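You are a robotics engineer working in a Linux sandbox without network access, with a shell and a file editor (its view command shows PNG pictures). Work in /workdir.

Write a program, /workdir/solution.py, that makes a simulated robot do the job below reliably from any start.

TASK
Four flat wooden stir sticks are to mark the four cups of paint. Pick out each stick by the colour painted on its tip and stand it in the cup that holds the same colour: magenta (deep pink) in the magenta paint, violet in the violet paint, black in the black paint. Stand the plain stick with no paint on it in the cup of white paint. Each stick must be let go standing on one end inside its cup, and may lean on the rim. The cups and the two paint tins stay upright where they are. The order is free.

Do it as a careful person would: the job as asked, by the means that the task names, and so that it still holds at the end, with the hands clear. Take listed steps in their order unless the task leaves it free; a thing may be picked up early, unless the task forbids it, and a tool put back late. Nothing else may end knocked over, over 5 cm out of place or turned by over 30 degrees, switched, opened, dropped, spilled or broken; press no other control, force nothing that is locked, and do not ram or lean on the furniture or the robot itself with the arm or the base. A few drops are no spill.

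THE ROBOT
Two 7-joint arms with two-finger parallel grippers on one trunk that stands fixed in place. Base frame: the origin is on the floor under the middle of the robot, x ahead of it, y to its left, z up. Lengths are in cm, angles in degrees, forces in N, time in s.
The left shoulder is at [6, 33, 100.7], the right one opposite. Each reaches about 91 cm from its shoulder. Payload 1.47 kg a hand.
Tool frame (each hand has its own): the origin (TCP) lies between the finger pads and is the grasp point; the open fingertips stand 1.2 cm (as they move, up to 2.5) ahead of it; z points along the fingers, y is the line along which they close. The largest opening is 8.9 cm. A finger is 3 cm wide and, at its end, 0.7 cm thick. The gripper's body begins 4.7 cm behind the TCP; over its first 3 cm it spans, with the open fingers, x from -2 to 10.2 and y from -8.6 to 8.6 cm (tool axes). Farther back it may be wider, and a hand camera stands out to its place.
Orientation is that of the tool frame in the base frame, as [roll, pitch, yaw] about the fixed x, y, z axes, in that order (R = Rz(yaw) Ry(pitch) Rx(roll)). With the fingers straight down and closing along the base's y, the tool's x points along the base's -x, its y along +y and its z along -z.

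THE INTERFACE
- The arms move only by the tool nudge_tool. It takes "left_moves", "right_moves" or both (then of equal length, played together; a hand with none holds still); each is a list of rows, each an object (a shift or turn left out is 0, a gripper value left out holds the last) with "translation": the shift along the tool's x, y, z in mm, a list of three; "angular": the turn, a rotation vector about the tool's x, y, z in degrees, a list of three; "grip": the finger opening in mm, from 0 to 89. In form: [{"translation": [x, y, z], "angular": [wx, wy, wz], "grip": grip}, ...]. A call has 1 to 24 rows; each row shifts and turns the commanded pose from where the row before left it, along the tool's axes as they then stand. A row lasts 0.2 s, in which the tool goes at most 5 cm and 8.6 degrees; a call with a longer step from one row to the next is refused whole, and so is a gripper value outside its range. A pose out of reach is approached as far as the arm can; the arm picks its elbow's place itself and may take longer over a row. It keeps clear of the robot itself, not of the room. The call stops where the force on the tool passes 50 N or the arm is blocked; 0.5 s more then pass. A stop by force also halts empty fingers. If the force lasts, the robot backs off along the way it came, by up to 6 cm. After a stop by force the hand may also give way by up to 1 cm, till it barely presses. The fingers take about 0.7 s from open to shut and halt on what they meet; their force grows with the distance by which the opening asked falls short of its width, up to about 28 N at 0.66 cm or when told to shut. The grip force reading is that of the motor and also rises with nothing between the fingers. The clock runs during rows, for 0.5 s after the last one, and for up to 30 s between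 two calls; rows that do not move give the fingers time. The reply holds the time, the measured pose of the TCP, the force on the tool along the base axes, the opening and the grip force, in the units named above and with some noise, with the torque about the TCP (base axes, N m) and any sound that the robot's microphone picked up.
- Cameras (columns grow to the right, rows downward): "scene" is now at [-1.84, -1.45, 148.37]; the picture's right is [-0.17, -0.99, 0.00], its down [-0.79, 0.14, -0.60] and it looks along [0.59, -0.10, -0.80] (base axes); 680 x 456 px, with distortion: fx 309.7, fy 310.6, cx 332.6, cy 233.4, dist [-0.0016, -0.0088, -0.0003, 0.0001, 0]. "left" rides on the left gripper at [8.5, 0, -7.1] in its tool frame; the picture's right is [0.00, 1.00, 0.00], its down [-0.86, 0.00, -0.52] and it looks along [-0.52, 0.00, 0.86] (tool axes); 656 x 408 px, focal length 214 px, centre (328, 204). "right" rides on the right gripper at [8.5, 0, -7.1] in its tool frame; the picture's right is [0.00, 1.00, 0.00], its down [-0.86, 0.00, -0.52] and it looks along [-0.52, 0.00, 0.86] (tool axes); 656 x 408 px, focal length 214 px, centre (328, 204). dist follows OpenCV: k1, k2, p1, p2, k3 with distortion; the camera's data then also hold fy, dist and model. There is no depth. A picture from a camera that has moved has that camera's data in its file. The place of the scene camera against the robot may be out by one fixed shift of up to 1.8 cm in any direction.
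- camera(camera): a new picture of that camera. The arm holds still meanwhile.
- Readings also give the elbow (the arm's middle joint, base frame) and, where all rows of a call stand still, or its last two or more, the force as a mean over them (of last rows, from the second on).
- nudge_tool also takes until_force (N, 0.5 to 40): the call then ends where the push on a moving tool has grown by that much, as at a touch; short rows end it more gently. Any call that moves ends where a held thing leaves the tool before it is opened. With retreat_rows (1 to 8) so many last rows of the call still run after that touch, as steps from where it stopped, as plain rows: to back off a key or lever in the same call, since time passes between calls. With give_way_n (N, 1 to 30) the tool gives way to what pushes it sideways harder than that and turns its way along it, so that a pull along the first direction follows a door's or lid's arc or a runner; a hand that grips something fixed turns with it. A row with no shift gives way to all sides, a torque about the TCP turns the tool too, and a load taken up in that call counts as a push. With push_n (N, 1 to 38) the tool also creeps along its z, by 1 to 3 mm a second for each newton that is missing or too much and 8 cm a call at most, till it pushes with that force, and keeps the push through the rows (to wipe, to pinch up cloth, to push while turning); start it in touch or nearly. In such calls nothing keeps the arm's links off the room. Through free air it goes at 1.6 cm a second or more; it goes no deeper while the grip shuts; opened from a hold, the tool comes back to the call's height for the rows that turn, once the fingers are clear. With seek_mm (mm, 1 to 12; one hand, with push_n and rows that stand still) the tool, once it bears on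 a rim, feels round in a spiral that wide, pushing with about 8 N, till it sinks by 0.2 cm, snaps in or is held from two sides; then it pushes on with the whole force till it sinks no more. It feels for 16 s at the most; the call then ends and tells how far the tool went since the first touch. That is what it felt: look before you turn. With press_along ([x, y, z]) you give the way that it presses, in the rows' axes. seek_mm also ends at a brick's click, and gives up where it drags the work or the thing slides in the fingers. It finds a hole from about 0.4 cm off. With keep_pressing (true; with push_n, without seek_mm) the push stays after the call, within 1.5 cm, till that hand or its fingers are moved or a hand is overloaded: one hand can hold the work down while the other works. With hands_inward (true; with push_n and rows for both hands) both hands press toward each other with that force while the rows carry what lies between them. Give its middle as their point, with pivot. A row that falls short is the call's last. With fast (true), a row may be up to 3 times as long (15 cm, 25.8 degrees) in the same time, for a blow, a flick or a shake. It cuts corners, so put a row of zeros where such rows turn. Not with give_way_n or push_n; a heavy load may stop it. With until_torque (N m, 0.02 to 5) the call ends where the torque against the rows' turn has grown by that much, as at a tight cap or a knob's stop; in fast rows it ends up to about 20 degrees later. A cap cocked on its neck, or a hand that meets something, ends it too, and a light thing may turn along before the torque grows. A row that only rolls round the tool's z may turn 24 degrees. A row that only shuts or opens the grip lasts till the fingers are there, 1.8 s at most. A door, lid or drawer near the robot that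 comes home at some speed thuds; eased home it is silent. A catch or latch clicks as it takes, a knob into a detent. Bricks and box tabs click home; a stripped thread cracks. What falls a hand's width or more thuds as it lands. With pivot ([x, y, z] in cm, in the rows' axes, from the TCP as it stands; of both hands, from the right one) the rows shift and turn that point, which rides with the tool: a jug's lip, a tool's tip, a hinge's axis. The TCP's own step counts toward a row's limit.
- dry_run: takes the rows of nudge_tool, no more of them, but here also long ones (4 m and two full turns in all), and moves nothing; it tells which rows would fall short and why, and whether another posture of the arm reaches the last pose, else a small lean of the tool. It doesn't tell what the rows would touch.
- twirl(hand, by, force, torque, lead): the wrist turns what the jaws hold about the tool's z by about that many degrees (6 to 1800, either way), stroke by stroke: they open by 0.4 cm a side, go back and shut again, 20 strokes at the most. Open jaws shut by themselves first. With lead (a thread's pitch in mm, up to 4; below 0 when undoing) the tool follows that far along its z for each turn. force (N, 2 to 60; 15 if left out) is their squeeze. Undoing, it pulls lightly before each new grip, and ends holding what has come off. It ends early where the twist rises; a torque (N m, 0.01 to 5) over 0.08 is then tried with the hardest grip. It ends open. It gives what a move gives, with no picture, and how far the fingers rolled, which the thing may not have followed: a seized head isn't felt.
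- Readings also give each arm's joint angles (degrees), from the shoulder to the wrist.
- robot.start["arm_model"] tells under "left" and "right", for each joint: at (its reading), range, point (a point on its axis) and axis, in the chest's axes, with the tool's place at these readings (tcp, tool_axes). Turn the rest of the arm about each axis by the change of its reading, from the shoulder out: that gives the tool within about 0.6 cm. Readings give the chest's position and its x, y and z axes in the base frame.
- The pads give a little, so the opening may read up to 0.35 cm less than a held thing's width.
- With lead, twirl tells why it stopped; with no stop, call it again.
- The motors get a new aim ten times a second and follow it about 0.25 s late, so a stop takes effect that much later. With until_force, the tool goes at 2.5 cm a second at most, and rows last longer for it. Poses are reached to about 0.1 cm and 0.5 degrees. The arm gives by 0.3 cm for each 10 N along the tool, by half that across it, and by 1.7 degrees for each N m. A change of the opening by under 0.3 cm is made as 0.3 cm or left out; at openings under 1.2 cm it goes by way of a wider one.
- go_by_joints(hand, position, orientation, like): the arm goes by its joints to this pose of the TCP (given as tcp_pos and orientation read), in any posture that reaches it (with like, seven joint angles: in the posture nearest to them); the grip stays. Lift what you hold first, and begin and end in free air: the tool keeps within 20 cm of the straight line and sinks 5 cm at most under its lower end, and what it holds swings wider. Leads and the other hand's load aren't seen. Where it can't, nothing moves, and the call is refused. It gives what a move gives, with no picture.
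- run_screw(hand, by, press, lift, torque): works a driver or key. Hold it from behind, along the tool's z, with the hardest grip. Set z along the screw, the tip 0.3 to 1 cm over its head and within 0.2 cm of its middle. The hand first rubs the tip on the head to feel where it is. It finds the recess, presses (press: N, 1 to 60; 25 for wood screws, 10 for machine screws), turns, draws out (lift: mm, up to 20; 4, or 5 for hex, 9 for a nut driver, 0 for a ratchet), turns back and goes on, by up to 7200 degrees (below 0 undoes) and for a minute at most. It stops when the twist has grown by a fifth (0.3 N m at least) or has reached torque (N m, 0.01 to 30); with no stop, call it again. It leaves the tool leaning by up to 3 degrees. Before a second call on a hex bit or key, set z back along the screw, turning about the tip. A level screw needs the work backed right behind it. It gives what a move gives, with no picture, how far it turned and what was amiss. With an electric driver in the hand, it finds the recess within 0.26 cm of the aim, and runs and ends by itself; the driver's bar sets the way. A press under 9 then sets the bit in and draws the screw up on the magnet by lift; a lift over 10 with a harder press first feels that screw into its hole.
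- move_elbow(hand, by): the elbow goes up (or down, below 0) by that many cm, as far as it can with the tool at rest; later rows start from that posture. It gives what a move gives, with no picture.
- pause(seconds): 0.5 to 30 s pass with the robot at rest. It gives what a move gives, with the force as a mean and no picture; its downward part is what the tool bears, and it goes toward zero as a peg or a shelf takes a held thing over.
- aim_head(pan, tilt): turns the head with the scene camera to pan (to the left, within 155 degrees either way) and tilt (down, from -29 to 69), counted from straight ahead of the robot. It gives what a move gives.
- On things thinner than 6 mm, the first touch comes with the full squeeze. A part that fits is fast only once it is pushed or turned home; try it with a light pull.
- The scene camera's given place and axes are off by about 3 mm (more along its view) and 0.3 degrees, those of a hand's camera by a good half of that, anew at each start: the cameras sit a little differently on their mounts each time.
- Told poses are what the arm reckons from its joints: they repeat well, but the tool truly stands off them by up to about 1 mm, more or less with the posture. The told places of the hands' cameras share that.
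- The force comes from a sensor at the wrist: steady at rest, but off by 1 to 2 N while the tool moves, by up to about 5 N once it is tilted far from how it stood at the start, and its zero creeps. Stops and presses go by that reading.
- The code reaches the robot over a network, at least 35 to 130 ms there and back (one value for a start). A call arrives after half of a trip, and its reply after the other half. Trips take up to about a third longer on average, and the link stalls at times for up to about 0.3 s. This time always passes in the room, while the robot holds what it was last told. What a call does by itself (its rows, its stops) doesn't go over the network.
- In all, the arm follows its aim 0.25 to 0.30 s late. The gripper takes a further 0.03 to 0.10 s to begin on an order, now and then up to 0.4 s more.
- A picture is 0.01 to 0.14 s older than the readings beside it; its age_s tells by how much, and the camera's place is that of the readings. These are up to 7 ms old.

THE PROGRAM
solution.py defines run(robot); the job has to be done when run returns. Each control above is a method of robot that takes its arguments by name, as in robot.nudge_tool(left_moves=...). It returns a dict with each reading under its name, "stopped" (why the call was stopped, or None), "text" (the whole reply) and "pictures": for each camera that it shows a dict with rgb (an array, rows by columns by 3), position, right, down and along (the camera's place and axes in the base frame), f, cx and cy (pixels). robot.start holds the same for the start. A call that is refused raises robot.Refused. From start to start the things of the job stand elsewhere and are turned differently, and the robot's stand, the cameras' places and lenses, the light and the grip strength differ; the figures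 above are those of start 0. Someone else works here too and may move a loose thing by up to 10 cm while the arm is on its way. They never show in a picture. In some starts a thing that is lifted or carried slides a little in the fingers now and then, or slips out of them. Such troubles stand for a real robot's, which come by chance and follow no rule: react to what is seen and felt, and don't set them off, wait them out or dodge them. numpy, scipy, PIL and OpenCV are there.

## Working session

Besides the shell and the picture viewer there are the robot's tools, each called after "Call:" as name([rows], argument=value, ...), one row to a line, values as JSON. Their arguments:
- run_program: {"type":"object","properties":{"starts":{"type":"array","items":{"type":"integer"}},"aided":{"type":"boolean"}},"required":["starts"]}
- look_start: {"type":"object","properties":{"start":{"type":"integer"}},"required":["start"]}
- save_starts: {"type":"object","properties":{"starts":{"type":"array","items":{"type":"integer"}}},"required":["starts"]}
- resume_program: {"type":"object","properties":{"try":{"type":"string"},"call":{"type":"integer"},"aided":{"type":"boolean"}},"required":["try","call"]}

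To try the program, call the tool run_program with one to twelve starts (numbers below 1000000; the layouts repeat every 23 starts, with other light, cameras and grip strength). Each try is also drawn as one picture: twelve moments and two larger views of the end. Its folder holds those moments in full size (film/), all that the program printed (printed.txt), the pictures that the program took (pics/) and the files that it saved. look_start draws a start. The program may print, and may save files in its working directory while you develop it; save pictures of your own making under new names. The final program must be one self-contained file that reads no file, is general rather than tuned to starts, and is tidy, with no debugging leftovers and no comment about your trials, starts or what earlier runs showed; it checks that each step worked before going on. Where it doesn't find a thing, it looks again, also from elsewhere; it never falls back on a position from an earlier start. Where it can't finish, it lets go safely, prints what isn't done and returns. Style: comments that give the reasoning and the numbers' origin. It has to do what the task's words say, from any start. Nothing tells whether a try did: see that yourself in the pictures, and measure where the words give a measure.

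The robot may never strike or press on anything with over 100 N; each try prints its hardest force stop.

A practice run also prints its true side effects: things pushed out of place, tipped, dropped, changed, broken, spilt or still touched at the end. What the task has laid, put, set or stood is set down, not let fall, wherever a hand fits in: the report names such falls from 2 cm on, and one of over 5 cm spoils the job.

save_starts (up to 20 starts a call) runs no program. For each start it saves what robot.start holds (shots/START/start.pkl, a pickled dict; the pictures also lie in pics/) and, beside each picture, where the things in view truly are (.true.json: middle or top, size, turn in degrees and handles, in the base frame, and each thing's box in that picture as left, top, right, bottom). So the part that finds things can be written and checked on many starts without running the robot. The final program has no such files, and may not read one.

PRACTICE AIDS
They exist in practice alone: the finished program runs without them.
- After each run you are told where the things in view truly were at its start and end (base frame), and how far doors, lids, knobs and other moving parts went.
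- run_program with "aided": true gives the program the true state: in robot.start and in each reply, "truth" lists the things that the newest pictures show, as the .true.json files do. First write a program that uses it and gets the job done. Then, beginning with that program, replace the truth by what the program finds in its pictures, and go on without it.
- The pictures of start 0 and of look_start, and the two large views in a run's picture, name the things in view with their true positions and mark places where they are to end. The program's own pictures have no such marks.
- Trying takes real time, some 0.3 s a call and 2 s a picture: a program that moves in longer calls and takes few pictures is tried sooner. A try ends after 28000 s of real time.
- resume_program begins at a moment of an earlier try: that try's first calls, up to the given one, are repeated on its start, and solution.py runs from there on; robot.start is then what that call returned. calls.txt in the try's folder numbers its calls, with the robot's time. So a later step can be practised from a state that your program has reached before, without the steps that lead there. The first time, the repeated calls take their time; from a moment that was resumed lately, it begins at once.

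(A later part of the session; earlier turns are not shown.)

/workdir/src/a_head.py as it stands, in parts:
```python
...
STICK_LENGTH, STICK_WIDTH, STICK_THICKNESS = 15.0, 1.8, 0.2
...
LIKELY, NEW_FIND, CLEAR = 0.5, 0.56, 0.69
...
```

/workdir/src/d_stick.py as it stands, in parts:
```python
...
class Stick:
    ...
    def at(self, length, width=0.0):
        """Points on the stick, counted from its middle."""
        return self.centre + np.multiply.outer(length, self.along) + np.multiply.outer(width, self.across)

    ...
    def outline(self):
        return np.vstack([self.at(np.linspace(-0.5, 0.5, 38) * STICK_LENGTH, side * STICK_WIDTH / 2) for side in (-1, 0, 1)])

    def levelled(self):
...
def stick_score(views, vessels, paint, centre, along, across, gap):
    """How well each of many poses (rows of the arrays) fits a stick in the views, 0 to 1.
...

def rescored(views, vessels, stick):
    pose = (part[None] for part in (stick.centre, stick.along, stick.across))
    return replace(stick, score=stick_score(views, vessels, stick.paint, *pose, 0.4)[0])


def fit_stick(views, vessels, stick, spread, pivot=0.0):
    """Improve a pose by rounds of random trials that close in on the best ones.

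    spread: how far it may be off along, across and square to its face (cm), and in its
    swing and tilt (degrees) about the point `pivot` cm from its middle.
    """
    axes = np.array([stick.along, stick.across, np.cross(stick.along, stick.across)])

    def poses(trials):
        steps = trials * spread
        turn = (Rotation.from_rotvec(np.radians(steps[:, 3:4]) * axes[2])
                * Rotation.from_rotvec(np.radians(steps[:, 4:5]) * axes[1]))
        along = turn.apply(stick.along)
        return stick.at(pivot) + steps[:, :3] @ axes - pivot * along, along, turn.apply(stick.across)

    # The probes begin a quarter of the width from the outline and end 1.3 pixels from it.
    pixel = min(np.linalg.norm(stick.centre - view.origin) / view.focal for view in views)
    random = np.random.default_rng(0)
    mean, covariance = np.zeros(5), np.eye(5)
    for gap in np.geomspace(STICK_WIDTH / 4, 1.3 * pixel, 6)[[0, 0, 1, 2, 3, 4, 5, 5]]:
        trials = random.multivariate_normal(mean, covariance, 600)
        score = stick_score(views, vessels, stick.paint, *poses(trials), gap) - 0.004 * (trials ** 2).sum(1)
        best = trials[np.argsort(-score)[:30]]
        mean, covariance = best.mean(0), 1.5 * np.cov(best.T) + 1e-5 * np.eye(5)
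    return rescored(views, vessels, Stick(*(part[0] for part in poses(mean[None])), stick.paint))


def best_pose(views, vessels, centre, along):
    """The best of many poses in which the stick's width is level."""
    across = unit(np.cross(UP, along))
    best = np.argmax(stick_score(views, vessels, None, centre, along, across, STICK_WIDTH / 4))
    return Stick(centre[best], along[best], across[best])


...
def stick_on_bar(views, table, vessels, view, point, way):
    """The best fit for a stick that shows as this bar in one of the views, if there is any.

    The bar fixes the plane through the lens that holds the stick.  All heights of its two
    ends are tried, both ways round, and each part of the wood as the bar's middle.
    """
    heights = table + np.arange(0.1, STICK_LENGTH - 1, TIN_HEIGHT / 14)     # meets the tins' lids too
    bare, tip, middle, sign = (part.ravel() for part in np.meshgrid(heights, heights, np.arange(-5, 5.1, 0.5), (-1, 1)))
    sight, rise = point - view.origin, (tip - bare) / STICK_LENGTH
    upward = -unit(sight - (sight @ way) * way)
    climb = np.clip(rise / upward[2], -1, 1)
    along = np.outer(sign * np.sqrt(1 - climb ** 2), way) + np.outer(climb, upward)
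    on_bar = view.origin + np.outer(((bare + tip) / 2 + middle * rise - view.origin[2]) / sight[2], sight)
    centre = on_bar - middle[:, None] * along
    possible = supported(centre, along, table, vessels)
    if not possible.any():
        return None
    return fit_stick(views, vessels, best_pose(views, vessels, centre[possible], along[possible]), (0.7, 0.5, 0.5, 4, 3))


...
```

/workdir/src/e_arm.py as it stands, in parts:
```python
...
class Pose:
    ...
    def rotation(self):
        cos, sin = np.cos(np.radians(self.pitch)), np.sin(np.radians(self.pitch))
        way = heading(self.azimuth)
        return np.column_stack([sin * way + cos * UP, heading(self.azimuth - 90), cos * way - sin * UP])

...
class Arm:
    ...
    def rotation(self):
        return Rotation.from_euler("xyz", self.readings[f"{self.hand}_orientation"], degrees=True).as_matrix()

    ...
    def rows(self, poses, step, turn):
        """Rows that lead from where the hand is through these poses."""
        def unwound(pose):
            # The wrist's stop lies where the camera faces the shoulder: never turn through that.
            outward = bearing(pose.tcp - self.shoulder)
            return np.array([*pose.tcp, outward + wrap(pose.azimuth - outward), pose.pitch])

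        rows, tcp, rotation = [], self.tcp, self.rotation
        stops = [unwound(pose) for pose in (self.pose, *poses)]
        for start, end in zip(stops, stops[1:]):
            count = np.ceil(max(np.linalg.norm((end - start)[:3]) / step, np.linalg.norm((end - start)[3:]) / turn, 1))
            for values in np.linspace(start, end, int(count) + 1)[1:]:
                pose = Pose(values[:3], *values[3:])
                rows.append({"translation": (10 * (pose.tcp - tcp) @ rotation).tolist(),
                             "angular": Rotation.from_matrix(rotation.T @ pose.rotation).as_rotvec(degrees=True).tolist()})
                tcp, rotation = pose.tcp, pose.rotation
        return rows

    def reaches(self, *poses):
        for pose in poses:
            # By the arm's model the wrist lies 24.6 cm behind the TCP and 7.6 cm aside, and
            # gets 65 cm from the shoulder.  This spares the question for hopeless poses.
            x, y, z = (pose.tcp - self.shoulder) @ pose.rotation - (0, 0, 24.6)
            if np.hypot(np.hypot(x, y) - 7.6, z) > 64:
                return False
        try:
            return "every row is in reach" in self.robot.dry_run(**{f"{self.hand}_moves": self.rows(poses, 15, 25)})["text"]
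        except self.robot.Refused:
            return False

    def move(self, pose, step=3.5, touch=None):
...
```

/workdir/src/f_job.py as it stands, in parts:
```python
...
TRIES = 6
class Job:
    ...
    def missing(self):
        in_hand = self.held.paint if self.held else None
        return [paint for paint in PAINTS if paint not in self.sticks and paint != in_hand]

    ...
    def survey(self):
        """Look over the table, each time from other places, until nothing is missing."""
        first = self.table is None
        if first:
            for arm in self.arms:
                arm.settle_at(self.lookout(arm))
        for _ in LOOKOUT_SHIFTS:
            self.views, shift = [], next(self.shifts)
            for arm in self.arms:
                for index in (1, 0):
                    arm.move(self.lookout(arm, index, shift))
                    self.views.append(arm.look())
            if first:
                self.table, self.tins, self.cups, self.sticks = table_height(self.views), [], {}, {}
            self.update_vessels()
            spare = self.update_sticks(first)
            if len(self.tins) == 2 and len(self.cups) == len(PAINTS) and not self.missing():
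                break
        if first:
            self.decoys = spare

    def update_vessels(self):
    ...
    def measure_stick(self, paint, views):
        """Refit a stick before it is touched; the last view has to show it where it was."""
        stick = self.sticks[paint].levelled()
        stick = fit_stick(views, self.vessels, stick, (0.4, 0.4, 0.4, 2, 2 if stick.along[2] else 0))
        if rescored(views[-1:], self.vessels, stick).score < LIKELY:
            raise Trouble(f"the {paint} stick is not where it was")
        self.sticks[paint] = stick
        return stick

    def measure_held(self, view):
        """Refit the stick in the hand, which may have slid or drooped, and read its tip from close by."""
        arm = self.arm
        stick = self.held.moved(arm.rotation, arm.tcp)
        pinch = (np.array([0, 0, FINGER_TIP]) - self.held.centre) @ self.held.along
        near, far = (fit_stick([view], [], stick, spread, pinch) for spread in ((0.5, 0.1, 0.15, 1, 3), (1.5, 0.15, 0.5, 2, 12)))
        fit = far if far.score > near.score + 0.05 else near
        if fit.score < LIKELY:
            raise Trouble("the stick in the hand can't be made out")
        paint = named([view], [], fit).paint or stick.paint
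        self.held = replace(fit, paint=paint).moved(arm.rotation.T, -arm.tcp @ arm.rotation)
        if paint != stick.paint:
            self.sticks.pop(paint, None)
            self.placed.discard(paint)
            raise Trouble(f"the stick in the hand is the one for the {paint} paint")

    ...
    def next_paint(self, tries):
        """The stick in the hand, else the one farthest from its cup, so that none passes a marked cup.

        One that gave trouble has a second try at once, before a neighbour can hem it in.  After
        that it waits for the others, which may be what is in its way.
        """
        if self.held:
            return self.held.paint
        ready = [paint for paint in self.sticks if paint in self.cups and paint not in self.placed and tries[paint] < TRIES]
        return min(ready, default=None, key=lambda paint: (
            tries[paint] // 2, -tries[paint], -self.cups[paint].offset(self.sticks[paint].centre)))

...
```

```bash
cd /workdir && python - <<'EOF'
def sub(f,a,b,n=1):
    s=open(f).read(); assert s.count(a)==n,(f,a,s.count(a)); open(f,'w').write(s.replace(a,b))
A,D,E,F='src/a_head.py','src/d_stick.py','src/e_arm.py','src/f_job.py'
sub(F,'''        if rescored(views[-1:], self.vessels, stick).score < LIKELY:''',
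'''        # The cameras' errors alone can put the views 0.5 cm apart.
        if fit_stick(views[-1:], self.vessels, stick, (0.2, 0.2, 0, 0, 0)).score < LIKELY:''')
sub(F,'''and not self.missing():
                break
        if first:
            self.decoys = spare
''','''and not self.missing():
                if first:
                    self.decoys = spare
                return
''')
sub(F,'''        near, far = (fit_stick([view], [], stick, spread, pinch) for spread in ((0.5, 0.1, 0.15, 1, 3), (1.5, 0.15, 0.5, 2, 12)))
''','''        # One view tells depth poorly, so a large slide is believed only if it fits clearly better.
        near = fit_stick([view], [], stick, (0.5, 0.1, 0.15, 1, 3), pinch)
        far = fit_stick([view], [], stick, (1.5, 0.15, 0.5, 2, 12), pinch)
''')
sub(F,'''                for arm in self.arms:
                    stretch = max(np.linalg.norm(place - arm.shoulder) for place in (stick.centre, self.cups[paint].foot))
''','''                for arm in self.arms:
                    stretch = np.linalg.norm([stick.centre, self.cups[paint].foot] - arm.shoulder, axis=1).max()
''')
sub(F,'''        ready = [paint for paint in self.sticks if paint in self.cups and paint not in self.placed and tries[paint] < TRIES]
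''','''        ready = [paint for paint in self.sticks
                 if paint in self.cups and paint not in self.placed and tries[paint] < TRIES]
''')
sub(D,'''        return np.vstack([self.at(np.linspace(-0.5, 0.5, 38) * STICK_LENGTH, side * STICK_WIDTH / 2) for side in (-1, 0, 1)])
''','''        lengths = np.linspace(-0.5, 0.5, 38) * STICK_LENGTH
        return np.vstack([self.at(lengths, side * STICK_WIDTH / 2) for side in (-1, 0, 1)])
''')
sub(D,'''    return fit_stick(views, vessels, best_pose(views, vessels, centre[possible], along[possible]), (0.7, 0.5, 0.5, 4, 3))
''','''    rough = best_pose(views, vessels, centre[possible], along[possible])
    return fit_stick(views, vessels, rough, (0.7, 0.5, 0.5, 4, 3))
''')
sub(D,'''def rescored(views, vessels, stick):
    pose = (part[None] for part in (stick.centre, stick.along, stick.across))
    return replace(stick, score=stick_score(views, vessels, stick.paint, *pose, 0.4)[0])


''','')
sub(D,'''    return rescored(views, vessels, Stick(*(part[0] for part in poses(mean[None])), stick.paint))
''','''    # One gap for all final scores, so that near and far views can share their thresholds.
    pose = poses(mean[None])
    return Stick(*(part[0] for part in pose), stick.paint, stick_score(views, vessels, stick.paint, *pose, 0.4)[0])
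''')
sub(E,'''                rows.append({"translation": (10 * (pose.tcp - tcp) @ rotation).tolist(),
                             "angular": Rotation.from_matrix(rotation.T @ pose.rotation).as_rotvec(degrees=True).tolist()})
''','''                angular = Rotation.from_matrix(rotation.T @ pose.rotation).as_rotvec(degrees=True)
                rows.append({"translation": (10 * (pose.tcp - tcp) @ rotation).tolist(), "angular": angular.tolist()})
''')
sub(E,'''            return "every row is in reach" in self.robot.dry_run(**{f"{self.hand}_moves": self.rows(poses, 15, 25)})["text"]
        except self.robot.Refused:
            return False
''','''            reply = self.robot.dry_run(**{f"{self.hand}_moves": self.rows(poses, 15, 25)})
        except self.robot.Refused:
            return False
        return "every row is in reach" in reply["text"]
''')
EOF
dev/mk.sh final; awk 'length>120 {print FNR": "length}' solution.py; python - <<'EOF'
import ast,re,collections
s=open('/workdir/solution.py').read(); t=ast.parse(s)
names=[n.name for n in ast.walk(t) if isinstance(n,(ast.FunctionDef,ast.ClassDef))]+[x.id for n in t.body if isinstance(n,ast.Assign) for tg in n.targets for x in ast.walk(tg) if isinstance(x,ast.Name)]
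print('unused',[n for n in names if len(re.findall(r'\b'+n+r'\b',s))<2])
import builtins
defined=set(names)|set(dir(builtins))|{a.asname or a.name for n in ast.walk(t) if isinstance(n,(ast.Import,ast.ImportFrom)) for a in n.names}|{n.id for n in ast.walk(t) if isinstance(n,ast.Name) and isinstance(n.ctx,ast.Store)}|{n.arg for n in ast.walk(t) if isinstance(n,ast.arg)}|{n.name for n in ast.walk(t) if isinstance(n,ast.ExceptHandler)}
print('undefined',{n.id for n in ast.walk(t) if isinstance(n,ast.Name)}-defined)
EOF
python dev/t_held4.py; sed -n 130,330p src/f_job.py
```

```text
1051 solution.py
unused []
undefined set()
014_start54 6 violet [ 1.08 -0.2   0.86] -3.2 sc 0.76
015_start69 38 black [ 1.22 -0.07  0.55] -4.7 sc 0.74
342 mean [ 0.06  0.   -0.04 -0.11  0.87] sd [0.2  0.18 0.22 0.78 0.03] min [-0.59 -0.51 -0.62 -4.7   0.71] max [1.22 0.49 0.86 2.84 0.92]
            self.sticks.pop(paint, None)
            self.placed.discard(paint)
            raise Trouble(f"the stick in the hand is the one for the {paint} paint")

    def measure_cup(self, paint, view):
        old = self.cups[paint]
        cups = find_cups([view], self.table, old.foot - 2, old.foot + 2, old.level + np.array([-0.5, 0, 0.5]), 0.1)
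        if not cups or cups[0].paint not in (paint, "white"):       # glare may whiten it
            raise Trouble(f"the cup of {paint} paint is not where it was")
        self.cups[paint] = replace(old, foot=cups[0].foot)

    def check_cup(self, paint):
        """The cup has to be where the stick was aimed, within the room left for the stick's foot."""
        aimed_at = self.cups[paint]
        self.measure_cup(paint, self.arm.look())
        if aimed_at.offset(self.cups[paint].foot) > 0.8:
            raise Trouble(f"the cup of {paint} paint has moved")

    # ------------------------------------------------------------ planning

    def setting_azimuth(self, arm, held):
        """Which way to lean the stick so that the hand has room and reach, or None."""
        cup, things = self.cups[held.paint], self.things_but(held.paint)
        options = []
        for azimuth in range(-160, 181, 20):
            pose = setting_pose(held, cup, azimuth)
            beyond = pose.shifted(STAND_OFF * heading(azimuth) + (CUP_HEIGHT + DOUBT) * UP)
            stick = np.vstack([held.moved(one.rotation, one.tcp).outline() for one in (pose, beyond)])
            room = min(clearance(pose, OPENINGS[0], self.table, things, (0, 4, 8)),
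                       clearance(beyond, STICK_WIDTH, self.table, things, (0, 4)),
                       *(thing.distance(stick).min() for thing in things if thing is not cup))
            if room > 0.3:
                # Facing ahead, the wrist is far from its stops and the sticks end side by side.
                options.append((abs(azimuth) / 60 - min(room, 2.5), azimuth, pose, beyond))
        for _, azimuth, pose, beyond in sorted(options, key=lambda option: option[0]):
            if arm.reaches(beyond.at_height(self.table + CARRY), beyond, pose):
                return azimuth
        return None

    def choose_grasp(self, paint):
        """The arm and grasp with room round the fingers that can also set the stick in its cup."""
        stick, things = self.sticks[paint].levelled(), self.things_but(paint)
        # Measured heights disagree by up to 0.7 cm: for planning, a flat stick lies right on its support.
        for height in (0, CUP_HEIGHT, TIN_HEIGHT):
            error = stick.centre[2] - STICK_THICKNESS / 2 - self.table - height
            if not stick.along[2] and abs(error) < 0.9:
                stick = replace(stick, centre=stick.centre - error * UP)
        options = []
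        for grasp in GRASPS:
            pose = grasp.pose(stick)
            # The last 0.9 cm are left to the sense of touch, as the fingers may end on the support.
            room = clearance(pose, grasp.opening, self.table, things, (0.9, 2, 4, 7, 11, 16))
            if room > 0.4:
                for arm in self.arms:
                    stretch = np.linalg.norm([stick.centre, self.cups[paint].foot] - arm.shoulder, axis=1).max()
                    options.append((grasp.cost(stick) - min(room, 0.8) + stretch / 4, arm, grasp, pose))
        for _, arm, grasp, pose in sorted(options, key=lambda option: option[0]):
            if (arm.reaches(pose.at_height(self.table + CARRY), pose)
                    and self.setting_azimuth(arm, grasp.held(stick)) is not None):
                return arm, grasp
        raise Trouble(f"no grasp on the {paint} stick has room and reach")

    # ------------------------------------------------------------ handling

    def pick(self, paint):
        arm, grasp = self.choose_grasp(paint)
        self.arm = arm
        arm.grip(grasp.opening)
        arm.move(grasp.pose(self.sticks[paint].levelled()).at_height(self.table + CARRY))
        above = arm.look()
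        stick = self.measure_stick(paint, [*self.views, above])
        arm.feel_way(grasp.pose(stick).shifted(3 * UP))
        stick = self.measure_stick(paint, [above, arm.look()])

        pose = grasp.pose(stick)
        arm.feel_way(pose.shifted(1.0 * UP))
        if grasp.deep:
            arm.move(pose, 0.2, touch=3.0)          # a touch on the tin's edge is deep enough too
        else:
            arm.move(pose.shifted(-0.8 * UP), 0.05, touch=3.0)
        arm.grip(0)
        if not arm.has_stick():
            arm.grip(grasp.opening)
            raise Trouble(f"the fingers missed the {paint} stick")
        self.held, self.source = grasp.held(self.sticks.pop(paint)), arm.pose
        arm.move(self.source.shifted(3 * UP), 1.0)
        arm.move(self.source.at_height(self.table + CARRY), 2.5)

    def stand(self, paint):
        arm = self.arm
        azimuth = self.setting_azimuth(arm, self.held) if paint in self.cups else None
        if azimuth is None:
            self.put_back()
            raise Trouble(f"the {arm.hand} hand can't get at the cup of {paint} paint")

        def aim(lift, beyond=0.0):
            return setting_pose(self.held, self.cups[paint], azimuth).shifted(lift * UP + beyond * heading(azimuth))

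        def measure():
            view = arm.look()
            if not arm.has_stick():
                raise Trouble(f"the {paint} stick has slipped out")
            self.measure_held(view)
            self.measure_cup(paint, view)

        arm.move(aim(0, STAND_OFF).at_height(self.table + CARRY), 2.5)
        measure()
        arm.feel_way(aim(CUP_HEIGHT + DOUBT, STAND_OFF))
        measure()
        arm.feel_way(aim(CUP_HEIGHT + DOUBT))
        self.check_cup(paint)
        arm.feel_way(aim(DOUBT))
        arm.set_down(aim(-DOUBT))
        self.check_cup(paint)

        # Let go, and back off along the stick, which sinks away from the hand onto the rim.
        arm.grip(OPENINGS[0])
        self.held = None
        lean = np.radians(SET_LEAN)
        away = arm.pose.shifted(6 * np.cos(lean) * UP + (2 - 6 * np.sin(lean)) * heading(azimuth))
        arm.move(away, 1.5)
        arm.move(away.shifted(STAND_OFF * heading(azimuth)).at_height(self.table + CARRY))
        self.placed.add(paint)
        # It takes a second view to tell a standing stick from one that lies across the rim.
        above = arm.look()
        arm.move(arm.pose.shifted(12 * heading(90 * arm.side)))
        stick = stick_in_cup([above, arm.look()], self.vessels, self.cups[paint])
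        if stick.score < LIKELY or not stick.stands_in(self.cups[paint]):
            raise Trouble(f"the {paint} stick isn't seen to stand in its cup")
        self.sticks[paint] = replace(stick, paint=paint)

    def put_back(self):
        """Lay the held stick down where it was picked up."""
        if not self.held:
            return
        arm = self.arm
        arm.move(self.source.at_height(self.table + CARRY), 2.5)
        arm.move(self.source, 0.4, touch=3.0)
        arm.grip(OPENINGS[0])
        self.held = None

    def withdraw(self):
        """Take the working hand straight up, out of the things, and then aside."""
        arm = self.arm
        if arm is None:
            return
        try:
            arm.move(arm.pose.at_height(max(self.table + CARRY, arm.tcp[2])), 2.0)
            arm.move(self.lookout(arm))
        except Trouble as trouble:
            print(f"While withdrawing: {trouble}.")
        arm.settle_at(self.lookout(arm))
        if not arm.has_stick():
            self.held = None
        if not self.held:
            arm.grip(FULLY_OPEN)
            self.arm = None

    def next_paint(self, tries):
        """The stick in the hand, else the one farthest from its cup, so that none passes a marked cup.

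        One that gave trouble has a second try at once, before a neighbour can hem it in.  After
        that it waits for the others, which may be what is in its way.
        """
        if self.held:
            return self.held.paint
        ready = [paint for paint in self.sticks
                 if paint in self.cups and paint not in self.placed and tries[paint] < TRIES]
        return min(ready, default=None, key=lambda paint: (
            tries[paint] // 2, -tries[paint], -self.cups[paint].offset(self.sticks[paint].centre)))

    def work(self):
        """Stick after stick.  After any trouble, and at the end, the whole table is looked over."""
        tries, in_doubt = dict.fromkeys(PAINTS, 0), True
        for _ in range((TRIES + 1) * len(PAINTS)):
            try:
                self.withdraw()
                if in_doubt or not self.next_paint(tries):
                    self.survey()
                paint = self.next_paint(tries)
                if paint is None:
                    return
                tries[paint] += 1
                if tries[paint] > TRIES:
                    self.put_back()
                    raise Trouble(f"the {paint} stick was laid back")
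                if not self.held:
                    self.pick(paint)
                self.stand(paint)
                in_doubt = False
            except (Trouble, self.robot.Refused) as trouble:
                print(f"Looking again: {trouble}.")
                in_doubt = True

    def finish(self):
        """Leave nothing in the hand, and the hand clear."""
        for step in (self.put_back, self.withdraw):
            try:
                step()
            except (Trouble, self.robot.Refused) as trouble:
                print(f"While finishing: {trouble}.")
```

Call:
run_program(starts=[12,13,14,15,16,17,18,19,20,21,22], aided=false)

```text
start 12: the program ran to its end; ended at 261 s after 160 calls; force stops 0; side effects: none; picture: runs/017_start12/film.png
truly, at the start (base frame, cm): magenta-tipped stir stick middle [56.7, 27.8, 87.9], turned 0.0 degrees; cup of magenta paint middle [50.6, 15.1, 79.6], turned -159.0 degrees; violet-tipped stir stick middle [54.7, -44.2, 87.9], turned 0.0 degrees; cup of violet paint middle [48.7, -13.3, 79.6], turned 174.0 degrees; black-tipped stir stick middle [57.0, 23.8, 87.9], turned 0.0 degrees; cup of black paint middle [53.6, 0.7, 79.6], turned -2.0 degrees; spare stir stick middle [55.0, -48.2, 87.9], turned 0.0 degrees; cup of white paint middle [44.3, -29.5, 79.6], turned 104.0 degrees; primer tin middle [57.0, 26.3, 81.9], turned -90.0 degrees; wood stain tin middle [55.0, -45.7, 81.9], turned -90.0 degrees
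truly, at the end (base frame, cm): magenta-tipped stir stick middle [48.3, 15.2, 82.4], turned 0.0 degrees; cup of magenta paint middle [50.7, 15.1, 79.6], turned -159.0 degrees; violet-tipped stir stick middle [46.3, -13.3, 82.4], turned -1.0 degrees; cup of violet paint middle [48.7, -13.3, 79.6], turned 174.0 degrees; black-tipped stir stick middle [51.2, 0.5, 82.4], turned 2.0 degrees; cup of black paint middle [53.6, 0.7, 79.6], turned -2.0 degrees; spare stir stick middle [41.9, -29.4, 82.4], turned -1.0 degrees; cup of white paint middle [44.3, -29.5, 79.6], turned 105.0 degrees; wood stain tin middle [55.0, -45.7, 81.9], turned -90.0 degrees; primer tin middle [57.0, 26.3, 81.9], turned -90.0 degrees; spirit level middle [68.5, -56.0, 78.6], turned -90.0 degrees; sponge middle [81.0, -46.0, 77.6]; new canvas middle [76.5, -27.0, 78.0], turned -87.0 degrees; flat brush middle [79.0, -63.0, 76.8], turned -90.0 degrees
truly, parts that move: paint tray turns from 0 (shut) to 360 (open) degrees: 0 at the start, 0 to 0 on the way, 0 at the end
All four sticks stand in their cups.

start 13: the program ran to its end; ended at 247 s after 158 calls; force stops 0; side effects: none; picture: runs/017_start13/film.png
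truly, at the start (base frame, cm): magenta-tipped stir stick middle [61.7, 22.2, 87.9], turned 0.0 degrees; cup of magenta paint middle [50.5, 11.4, 79.6], turned -112.0 degrees; violet-tipped stir stick middle [59.7, -49.8, 87.9], turned 0.0 degrees; cup of violet paint middle [52.6, -22.6, 79.6], turned -105.0 degrees; black-tipped stir stick middle [62.0, 18.2, 87.9], turned 0.0 degrees; cup of black paint middle [57.7, -5.0, 79.6], turned 92.0 degrees; spare stir stick middle [60.0, -53.8, 87.9], turned 0.0 degrees; cup of white paint middle [59.9, -36.7, 79.6], turned 120.0 degrees; primer tin middle [62.0, 20.7, 81.9], turned -90.0 degrees; wood stain tin middle [60.0, -51.3, 81.9], turned -90.0 degrees
truly, at the end (base frame, cm): magenta-tipped stir stick middle [48.1, 11.4, 82.4], turned 1.0 degrees; cup of magenta paint middle [50.5, 11.4, 79.6], turned -112.0 degrees; violet-tipped stir stick middle [50.2, -22.4, 82.4], turned -1.0 degrees; cup of violet paint middle [52.6, -22.6, 79.6], turned -105.0 degrees; black-tipped stir stick middle [56.3, -7.0, 82.4], turned 51.0 degrees; cup of black paint middle [57.7, -5.0, 79.6], turned 92.0 degrees; spare stir stick middle [57.4, -36.7, 82.5], turned -1.0 degrees; cup of white paint middle [59.9, -36.7, 79.6], turned 120.0 degrees; wood stain tin middle [60.0, -51.3, 81.9], turned -90.0 degrees; primer tin middle [62.0, 20.7, 81.9], turned -90.0 degrees; spirit level middle [73.5, -56.0, 78.6], turned -90.0 degrees; sponge middle [86.0, -46.0, 77.6]
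truly, parts that move: dial turns from 0 (shut) to 355 (open) degrees: 0 at the start, 0 to 0 on the way, 0 at the end
All four sticks stand in their cups.

start 14: the program ran to its end; ended at 263 s after 158 calls; force stops 0; side effects: none; picture: runs/017_start14/film.png
truly, at the start (base frame, cm): magenta-tipped stir stick middle [67.1, 31.5, 87.9], turned 0.0 degrees; cup of magenta paint middle [64.4, 17.1, 79.6], turned 58.0 degrees; cup of violet paint middle [65.3, -9.3, 79.6], turned 33.0 degrees; black-tipped stir stick middle [67.4, 27.5, 87.9], turned 0.0 degrees; cup of black paint middle [53.9, -4.4, 79.6], turned 103.0 degrees; spare stir stick middle [65.4, -44.5, 87.9], turned 0.0 degrees; cup of white paint middle [53.2, -26.1, 79.6], turned 85.0 degrees; wood stain tin middle [65.4, -42.0, 81.9], turned -90.0 degrees
truly, at the end (base frame, cm): magenta-tipped stir stick middle [62.7, 15.3, 82.4], turned 44.0 degrees; cup of magenta paint middle [64.4, 17.1, 79.6], turned 58.0 degrees; violet-tipped stir stick middle [64.8, -6.9, 82.4], turned -81.0 degrees; cup of violet paint middle [65.3, -9.3, 79.6], turned 33.0 degrees; black-tipped stir stick middle [51.6, -5.4, 82.4], turned 17.0 degrees; cup of black paint middle [53.9, -4.4, 79.6], turned 103.0 degrees; spare stir stick middle [50.7, -26.0, 82.5], turned -1.0 degrees; cup of white paint middle [53.2, -26.1, 79.6], turned 85.0 degrees; wood stain tin middle [65.4, -42.0, 81.9], turned -90.0 degrees; primer tin middle [67.4, 30.0, 81.9], turned -90.0 degrees; spirit level middle [73.5, -61.0, 78.6], turned -90.0 degrees; new canvas middle [81.5, -32.0, 78.0], turned -87.0 degrees; sponge middle [86.0, -51.0, 77.6]
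truly, parts that move: paint tray turns from 0 (shut) to 360 (open) degrees: 0 at the start, 0 to 0 on the way, 0 at the end; dial turns from 0 (shut) to 355 (open) degrees: 0 at the start, 0 to 0 on the way, 0 at the end
All four sticks stand in their cups.

start 15: the program ran to its end; ended at 432 s after 265 calls; force stops 0; side effects: none; picture: runs/017_start15/film.png
truly, at the start (base frame, cm): magenta-tipped stir stick middle [49.2, 41.5, 87.9], turned 0.0 degrees; cup of magenta paint middle [44.5, 25.0, 79.6], turned -90.0 degrees; violet-tipped stir stick middle [47.2, -30.5, 87.9], turned 0.0 degrees; cup of violet paint middle [45.0, -1.1, 79.6], turned -90.0 degrees; black-tipped stir stick middle [49.5, 37.5, 87.9], turned 0.0 degrees; cup of black paint middle [45.8, 10.4, 79.6], turned 164.0 degrees; spare stir stick middle [47.5, -34.5, 87.9], turned 0.0 degrees; cup of white paint middle [47.5, -18.7, 79.6], turned 77.0 degrees; wood stain tin middle [47.5, -32.0, 81.9], turned -90.0 degrees; primer tin middle [49.5, 40.0, 81.9], turned -90.0 degrees
truly, at the end (base frame, cm): magenta-tipped stir stick middle [42.1, 25.0, 82.4], turned -1.0 degrees; cup of magenta paint middle [44.6, 25.0, 79.6], turned -90.0 degrees; violet-tipped stir stick middle [42.6, -1.2, 82.4], turned 0.0 degrees; cup of violet paint middle [45.0, -1.1, 79.6], turned -90.0 degrees; black-tipped stir stick middle [43.4, 10.4, 82.4], turned 2.0 degrees; cup of black paint middle [45.8, 10.4, 79.6], turned 164.0 degrees; spare stir stick middle [49.4, -20.3, 82.4], turned 140.0 degrees; cup of white paint middle [47.5, -18.7, 79.6], turned 77.0 degrees; wood stain tin middle [47.5, -32.0, 81.9], turned -90.0 degrees; primer tin middle [49.5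, 40.0, 81.9], turned -90.0 degrees; spirit level middle [68.5, -51.0, 78.6], turned -90.0 degrees
truly, parts that move: medium pump slides from 0 (shut) to 13 (open) mm: -0 at the start, -0 to -0 on the way, -0 at the end; paint tray turns from 0 (shut) to 360 (open) degrees: 0 at the start, 0 to 0 on the way, 0 at the end; dial turns from 0 (shut) to 355 (open) degrees: 0 at the start, 0 to 0 on the way, 0 at the end
Looking again: the right hand fell short of its aim.
While withdrawing: the right hand fell short of its aim.
Looking again: stopped in row 3 (left hand): the held thing left the tool; the commanded pose is now the measured one.
Looking again: stopped in row 4 (right hand): the held thing left the tool; the commanded pose is now the measured one.
All four sticks stand in their cups.

start 16: the program ran to its end; ended at 265 s after 158 calls; force stops 0; side effects: none; picture: runs/017_start16/film.png
truly, at the start (base frame, cm): magenta-tipped stir stick middle [56.7, 32.3, 87.9], turned 0.0 degrees; cup of magenta paint middle [45.3, 21.6, 79.6], turned -50.0 degrees; violet-tipped stir stick middle [54.7, -39.7, 87.9], turned 0.0 degrees; cup of violet paint middle [45.3, -8.8, 79.6], turned -164.0 degrees; black-tipped stir stick middle [57.0, 28.3, 87.9], turned 0.0 degrees; cup of black paint middle [50.6, 1.8, 79.6], turned 80.0 degrees; spare stir stick middle [55.0, -43.7, 87.9], turned 0.0 degrees; cup of white paint middle [51.1, -21.5, 79.6], turned -95.0 degrees; primer tin middle [57.0, 30.8, 81.9], turned -90.0 degrees; wood stain tin middle [55.0, -41.2, 81.9], turned -90.0 degrees
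truly, at the end (base frame, cm): magenta-tipped stir stick middle [42.9, 21.5, 82.4], turned 0.0 degrees; cup of magenta paint middle [45.3, 21.6, 79.6], turned -50.0 degrees; violet-tipped stir stick middle [42.9, -8.8, 82.4], turned 0.0 degrees; cup of violet paint middle [45.3, -8.8, 79.6], turned -164.0 degrees; black-tipped stir stick middle [48.2, 1.6, 82.4], turned 0.0 degrees; cup of black paint middle [50.6, 1.8, 79.6], turned 80.0 degrees; spare stir stick middle [48.6, -21.4, 82.4], turned -1.0 degrees; cup of white paint middle [51.1, -21.5, 79.6], turned -95.0 degrees; primer tin middle [57.0, 30.8, 81.9], turned -90.0 degrees; wood stain tin middle [55.0, -41.2, 81.9], turned -90.0 degrees; spirit level middle [68.5, -51.0, 78.6], turned -90.0 degrees; sponge middle [81.0, -41.0, 77.6]; flat brush middle [79.0, -58.0, 76.8], turned -90.0 degrees
truly, parts that move: paint tray turns from 0 (shut) to 360 (open) degrees: 0 at the start, 0 to 0 on the way, 0 at the end; medium pump slides from 0 (shut) to 13 (open) mm: -0 at the start, -0 to -0 on the way, -0 at the end
All four sticks stand in their cups.

start 17: the program ran to its end; ended at 242 s after 155 calls; force stops 0; side effects: none; picture: runs/017_start17/film.png
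truly, at the start (base frame, cm): magenta-tipped stir stick middle [61.7, 35.6, 87.9], turned 0.0 degrees; cup of magenta paint middle [55.4, 13.8, 79.6], turned 88.0 degrees; violet-tipped stir stick middle [59.7, -36.4, 87.9], turned 0.0 degrees; cup of violet paint middle [52.5, -5.3, 79.6], turned -71.0 degrees; black-tipped stir stick middle [62.0, 31.6, 87.9], turned 0.0 degrees; cup of black paint middle [57.0, 5.1, 79.6], turned -90.0 degrees; spare stir stick middle [60.0, -40.4, 87.9], turned 0.0 degrees; cup of white paint middle [56.7, -26.1, 79.6], turned -19.0 degrees; primer tin middle [62.0, 34.1, 81.9], turned -90.0 degrees; wood stain tin middle [60.0, -37.9, 81.9], turned -90.0 degrees
truly, at the end (base frame, cm): magenta-tipped stir stick middle [53.0, 13.8, 82.4], turned -1.0 degrees; cup of magenta paint middle [55.4, 13.8, 79.6], turned 88.0 degrees; violet-tipped stir stick middle [50.1, -5.4, 82.4], turned 1.0 degrees; cup of violet paint middle [52.5, -5.3, 79.6], turned -71.0 degrees; black-tipped stir stick middle [54.5, 5.1, 82.4], turned -2.0 degrees; cup of black paint middle [57.0, 5.1, 79.6], turned -90.0 degrees; spare stir stick middle [54.2, -26.1, 82.4], turned 2.0 degrees; cup of white paint middle [56.7, -26.1, 79.6], turned -19.0 degrees; wood stain tin middle [60.0, -37.9, 81.9], turned -90.0 degrees; primer tin middle [62.0, 34.1, 81.9], turned -90.0 degrees; spirit level middle [73.5, -61.0, 78.6], turned -90.0 degrees; new canvas middle [81.5, -32.0, 78.0], turned -87.0 degrees
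All four sticks stand in their cups.

start 18: the program ran to its end; ended at 252 s after 158 calls; force stops 0; side effects: none; picture: runs/017_start18/film.png
truly, at the start (base frame, cm): magenta-tipped stir stick middle [51.7, 33.0, 87.9], turned 0.0 degrees; cup of magenta paint middle [44.0, 18.1, 79.6], turned 83.0 degrees; violet-tipped stir stick middle [49.7, -39.0, 87.9], turned 0.0 degrees; cup of violet paint middle [47.0, -11.5, 79.6], turned -90.0 degrees; black-tipped stir stick middle [52.0, 29.0, 87.9], turned 0.0 degrees; cup of black paint middle [46.9, -0.8, 79.6], turned -133.0 degrees; spare stir stick middle [50.0, -43.0, 87.9], turned 0.0 degrees; cup of white paint middle [39.8, -23.4, 79.6], turned 141.0 degrees; primer tin middle [52.0, 31.5, 81.9], turned -90.0 degrees; wood stain tin middle [50.0, -40.5, 81.9], turned -90.0 degrees
truly, at the end (base frame, cm): magenta-tipped stir stick middle [41.6, 18.2, 82.4], turned -3.0 degrees; cup of magenta paint middle [44.0, 18.1, 79.6], turned 83.0 degrees; violet-tipped stir stick middle [44.6, -11.4, 82.4], turned -1.0 degrees; cup of violet paint middle [47.0, -11.5, 79.6], turned -90.0 degrees; black-tipped stir stick middle [44.5, -0.7, 82.4], turned -2.0 degrees; cup of black paint middle [46.9, -0.8, 79.6], turned -133.0 degrees; spare stir stick middle [37.3, -23.4, 82.4], turned -1.0 degrees; cup of white paint middle [39.8, -23.4, 79.6], turned 141.0 degrees; primer tin middle [52.0, 31.5, 81.9], turned -90.0 degrees; wood stain tin middle [50.0, -40.5, 81.9], turned -90.0 degrees; spirit level middle [63.5, -51.0, 78.6], turned -90.0 degrees; sponge middle [76.0, -41.0, 77.6]; flat brush middle [74.0, -58.0, 76.8], turned -90.0 degrees; medium pump middle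 [80.1, -76.0, 93.9], slid to -0.0 (shut 0.0, open 1.3); new canvas middle [71.5, -22.0, 78.0], turned -87.0 degrees; cup of varnish middle [62.0, -78.0, 79.6], turned -90.0 degrees
truly, parts that move: paint tray turns from 0 (shut) to 360 (open) degrees: 0 at the start, 0 to 0 on the way, 0 at the end; medium pump slides from 0 (shut) to 13 (open) mm: -0 at the start, -0 to -0 on the way, -0 at the end
All four sticks stand in their cups.

start 19: the program ran to its end; ended at 295 s after 181 calls; force stops 0; side effects: none; picture: runs/017_start19/film.png
truly, at the start (base frame, cm): magenta-tipped stir stick middle [51.7, 24.9, 87.9], turned 0.0 degrees; cup of magenta paint middle [44.7, 3.6, 79.6], turned -77.0 degrees; violet-tipped stir stick middle [49.7, -47.1, 87.9], turned 0.0 degrees; cup of violet paint middle [44.2, -22.8, 79.6], turned -141.0 degrees; black-tipped stir stick middle [52.0, 20.9, 87.9], turned 0.0 degrees; cup of black paint middle [41.4, -8.2, 79.6], turned -8.0 degrees; spare stir stick middle [50.0, -51.1, 87.9], turned 0.0 degrees; cup of white paint middle [43.5, -34.2, 79.6], turned 71.0 degrees; wood stain tin middle [50.0, -48.6, 81.9], turned -90.0 degrees; primer tin middle [52.0, 23.4, 81.9], turned -90.0 degrees; spirit level middle [63.5, -51.0, 78.6], turned -90.0 degrees; new canvas middle [71.5, -22.0, 78.0], turned -87.0 degrees; sponge middle [76.0, -41.0, 77.6]
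truly, at the end (base frame, cm): magenta-tipped stir stick middle [42.3, 3.6, 82.4], turned -2.0 degrees; cup of magenta paint middle [44.7, 3.6, 79.6], turned -77.0 degrees; violet-tipped stir stick middle [41.8, -22.8, 82.4], turned -1.0 degrees; cup of violet paint middle [44.2, -22.8, 79.6], turned -140.0 degrees; black-tipped stir stick middle [38.9, -8.3, 82.4], turned -3.0 degrees; cup of black paint middle [41.4, -8.2, 79.6], turned -7.0 degrees; spare stir stick middle [41.1, -34.1, 82.4], turned 0.0 degrees; cup of white paint middle [43.5, -34.2, 79.6], turned 71.0 degrees; wood stain tin middle [50.0, -48.6, 81.9], turned -90.0 degrees; primer tin middle [52.0, 23.4, 81.9], turned -90.0 degrees; spirit level middle [63.5, -51.0, 78.6], turned -90.0 degrees
truly, parts that move: paint tray turns from 0 (shut) to 360 (open) degrees: 0 at the start, 0 to 0 on the way, 0 at the end; medium pump slides from 0 (shut) to 13 (open) mm: -0 at the start, -0 to -0 on the way, -0 at the end
Looking again: stopped in row 6 (left hand): the held thing left the tool; the commanded pose is now the measured one.
All four sticks stand in their cups.

start 20: the program ran to its end; ended at 255 s after 158 calls; force stops 0; side effects: none; picture: runs/017_start20/film.png
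truly, at the start (base frame, cm): magenta-tipped stir stick middle [56.7, 18.5, 87.9], turned 0.0 degrees; cup of magenta paint middle [54.0, -2.4, 79.6], turned 83.0 degrees; violet-tipped stir stick middle [54.7, -53.5, 87.9], turned 0.0 degrees; cup of violet paint middle [53.3, -29.5, 79.6], turned -123.0 degrees; black-tipped stir stick middle [57.0, 14.5, 87.9], turned 0.0 degrees; cup of black paint middle [48.6, -15.5, 79.6], turned 165.0 degrees; spare stir stick middle [55.0, -57.5, 87.9], turned 0.0 degrees; cup of white paint middle [52.8, -43.5, 79.6], turned 173.0 degrees; wood stain tin middle [55.0, -55.0, 81.9], turned -90.0 degrees; primer tin middle [57.0, 17.0, 81.9], turned -90.0 degrees; spirit level middle [68.5, -56.0, 78.6], turned -90.0 degrees
truly, at the end (base frame, cm): magenta-tipped stir stick middle [51.8, -3.5, 82.4], turned 20.0 degrees; cup of magenta paint middle [54.1, -2.4, 79.6], turned 83.0 degrees; violet-tipped stir stick middle [50.9, -29.3, 82.4], turned -1.0 degrees; cup of violet paint middle [53.3, -29.5, 79.6], turned -123.0 degrees; black-tipped stir stick middle [47.4, -17.6, 82.4], turned 57.0 degrees; cup of black paint middle [48.6, -15.5, 79.6], turned 165.0 degrees; spare stir stick middle [50.4, -43.5, 82.4], turned 0.0 degrees; cup of white paint middle [52.8, -43.5, 79.6], turned 173.0 degrees; primer tin middle [57.0, 17.0, 81.9], turned -90.0 degrees; wood stain tin middle [55.0, -55.0, 81.9], turned -90.0 degrees; spirit level middle [68.5, -56.0, 78.6], turned -90.0 degrees; sponge middle [81.0, -46.0, 77.6]; new canvas middle [76.5, -27.0, 78.0], turned -87.0 degrees; flat brush middle [79.0, -63.0, 76.8], turned -90.0 degrees
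truly, parts that move: dial turns from 0 (shut) to 355 (open) degrees: 0 at the start, 0 to 0 on the way, 0 at the end
All four sticks stand in their cups.

start 21: the program ran to its end; ended at 244 s after 158 calls; force stops 0; side effects: none; picture: runs/017_start21/film.png
truly, at the start (base frame, cm): magenta-tipped stir stick middle [54.9, 36.5, 87.9], turned 0.0 degrees; cup of magenta paint middle [50.9, 21.9, 79.6], turned -32.0 degrees; violet-tipped stir stick middle [52.9, -35.5, 87.9], turned 0.0 degrees; cup of violet paint middle [53.4, -7.1, 79.6], turned 82.0 degrees; black-tipped stir stick middle [55.2, 32.5, 87.9], turned 0.0 degrees; cup of black paint middle [50.0, 8.1, 79.6], turned 167.0 degrees; spare stir stick middle [53.2, -39.5, 87.9], turned 0.0 degrees; cup of white paint middle [49.6, -24.6, 79.6], turned -15.0 degrees; wood stain tin middle [53.2, -37.0, 81.9], turned -90.0 degrees; primer tin middle [55.2, 35.0, 81.9], turned -90.0 degrees
truly, at the end (base frame, cm): magenta-tipped stir stick middle [48.5, 21.7, 82.4], turned 2.0 degrees; cup of magenta paint middle [50.9, 21.9, 79.6], turned -32.0 degrees; violet-tipped stir stick middle [51.0, -7.3, 82.4], turned -1.0 degrees; cup of violet paint middle [53.4, -7.1, 79.6], turned 82.0 degrees; black-tipped stir stick middle [47.6, 8.2, 82.4], turned 2.0 degrees; cup of black paint middle [50.0, 8.1, 79.6], turned 167.0 degrees; spare stir stick middle [47.1, -24.6, 82.5], turned 0.0 degrees; cup of white paint middle [49.6, -24.6, 79.6], turned -15.0 degrees; primer tin middle [55.2, 35.0, 81.9], turned -90.0 degrees; wood stain tin middle [53.2, -37.0, 81.9], turned -90.0 degrees; spirit level middle [73.5, -56.0, 78.6], turned -90.0 degrees; sponge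 middle [86.0, -46.0, 77.6]
All four sticks stand in their cups.

start 22: the program ran to its end; ended at 297 s after 182 calls; force stops 0; side effects: none; picture: runs/017_start22/film.png
truly, at the start (base frame, cm): magenta-tipped stir stick middle [56.7, 20.6, 87.9], turned 0.0 degrees; cup of magenta paint middle [44.1, 2.7, 79.6], turned 24.0 degrees; violet-tipped stir stick middle [54.7, -51.4, 87.9], turned 0.0 degrees; cup of violet paint middle [49.3, -23.7, 79.6], turned 10.0 degrees; black-tipped stir stick middle [57.0, 16.6, 87.9], turned 0.0 degrees; cup of black paint middle [48.1, -12.0, 79.6], turned 83.0 degrees; spare stir stick middle [55.0, -55.4, 87.9], turned 0.0 degrees; cup of white paint middle [53.2, -40.4, 79.6], turned -124.0 degrees; wood stain tin middle [55.0, -52.9, 81.9], turned -90.0 degrees; primer tin middle [57.0, 19.1, 81.9], turned -90.0 degrees; spirit level middle [68.5, -56.0, 78.6], turned -90.0 degrees
truly, at the end (base frame, cm): magenta-tipped stir stick middle [41.7, 2.6, 82.4], turned 2.0 degrees; cup of magenta paint middle [44.1, 2.7, 79.6], turned 24.0 degrees; violet-tipped stir stick middle [46.9, -23.7, 82.4], turned 1.0 degrees; cup of violet paint middle [49.3, -23.7, 79.6], turned 10.0 degrees; black-tipped stir stick middle [45.8, -12.9, 82.4], turned 20.0 degrees; cup of black paint middle [48.1, -12.0, 79.6], turned 83.0 degrees; spare stir stick middle [50.7, -40.4, 82.5], turned 1.0 degrees; cup of white paint middle [53.2, -40.4, 79.6], turned -124.0 degrees; wood stain tin middle [55.0, -52.9, 81.9], turned -90.0 degrees; primer tin middle [57.0, 19.1, 81.9], turned -90.0 degrees
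truly, parts that move: dial turns from 0 (shut) to 355 (open) degrees: 0 at the start, 0 to 0 on the way, 0 at the end
Looking again: stopped in row 6 (left hand): the held thing left the tool; the commanded pose is now the measured one.
All four sticks stand in their cups.
```

```bash
cd /workdir && for f in runs/017_*/printed.txt; do echo "$f: $(cat $f | cut -c1-150)"; done
```

```text
runs/017_start12/printed.txt: All four sticks stand in their cups.
runs/017_start13/printed.txt: All four sticks stand in their cups.
runs/017_start14/printed.txt: All four sticks stand in their cups.
runs/017_start15/printed.txt: Looking again: the right hand fell short of its aim.
While withdrawing: the right hand fell short of its aim.
Looking again: stopped in row 3 (left hand): the held thing left the tool; the commanded pose is now the measured one.
Looking again: stopped in row 4 (right hand): the held thing left the tool; the commanded pose is now the measured one.
All four sticks stand in their cups.
runs/017_start16/printed.txt: All four sticks stand in their cups.
runs/017_start17/printed.txt: All four sticks stand in their cups.
runs/017_start18/printed.txt: All four sticks stand in their cups.
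runs/017_start19/printed.txt: Looking again: stopped in row 6 (left hand): the held thing left the tool; the commanded pose is now the measured one.
All four sticks stand in their cups.
runs/017_start20/printed.txt: All four sticks stand in their cups.
runs/017_start21/printed.txt: All four sticks stand in their cups.
runs/017_start22/printed.txt: Looking again: stopped in row 6 (left hand): the held thing left the tool; the commanded pose is now the measured one.
All four sticks stand in their cups.
```

```bash
cd /workdir; ls; ls runs | tail -30; wc -l solution.py; ls runs/017_start15; cat runs/017_start15/printed.txt
```

```text
__pycache__
dev
pics
runs
shots
solution.py
src
start0
014_start49
014_start50
014_start51
014_start52
014_start53
014_start54
014_start55
014_start56
014_start57
015_start69
015_start70
015_start71
015_start72
015_start73
015_start74
016_start75
016_start76
016_start77
016_start78
017_start12
017_start13
017_start14
017_start15
017_start16
017_start17
017_start18
017_start19
017_start20
017_start21
017_start22
1051 solution.py
calls.txt
film
film.png
pics
printed.txt
solution.py
Looking again: the right hand fell short of its aim.
While withdrawing: the right hand fell short of its aim.
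Looking again: stopped in row 3 (left hand): the held thing left the tool; the commanded pose is now the measured one.
Looking again: stopped in row 4 (right hand): the held thing left the tool; the commanded pose is now the measured one.
All four sticks stand in their cups.
```

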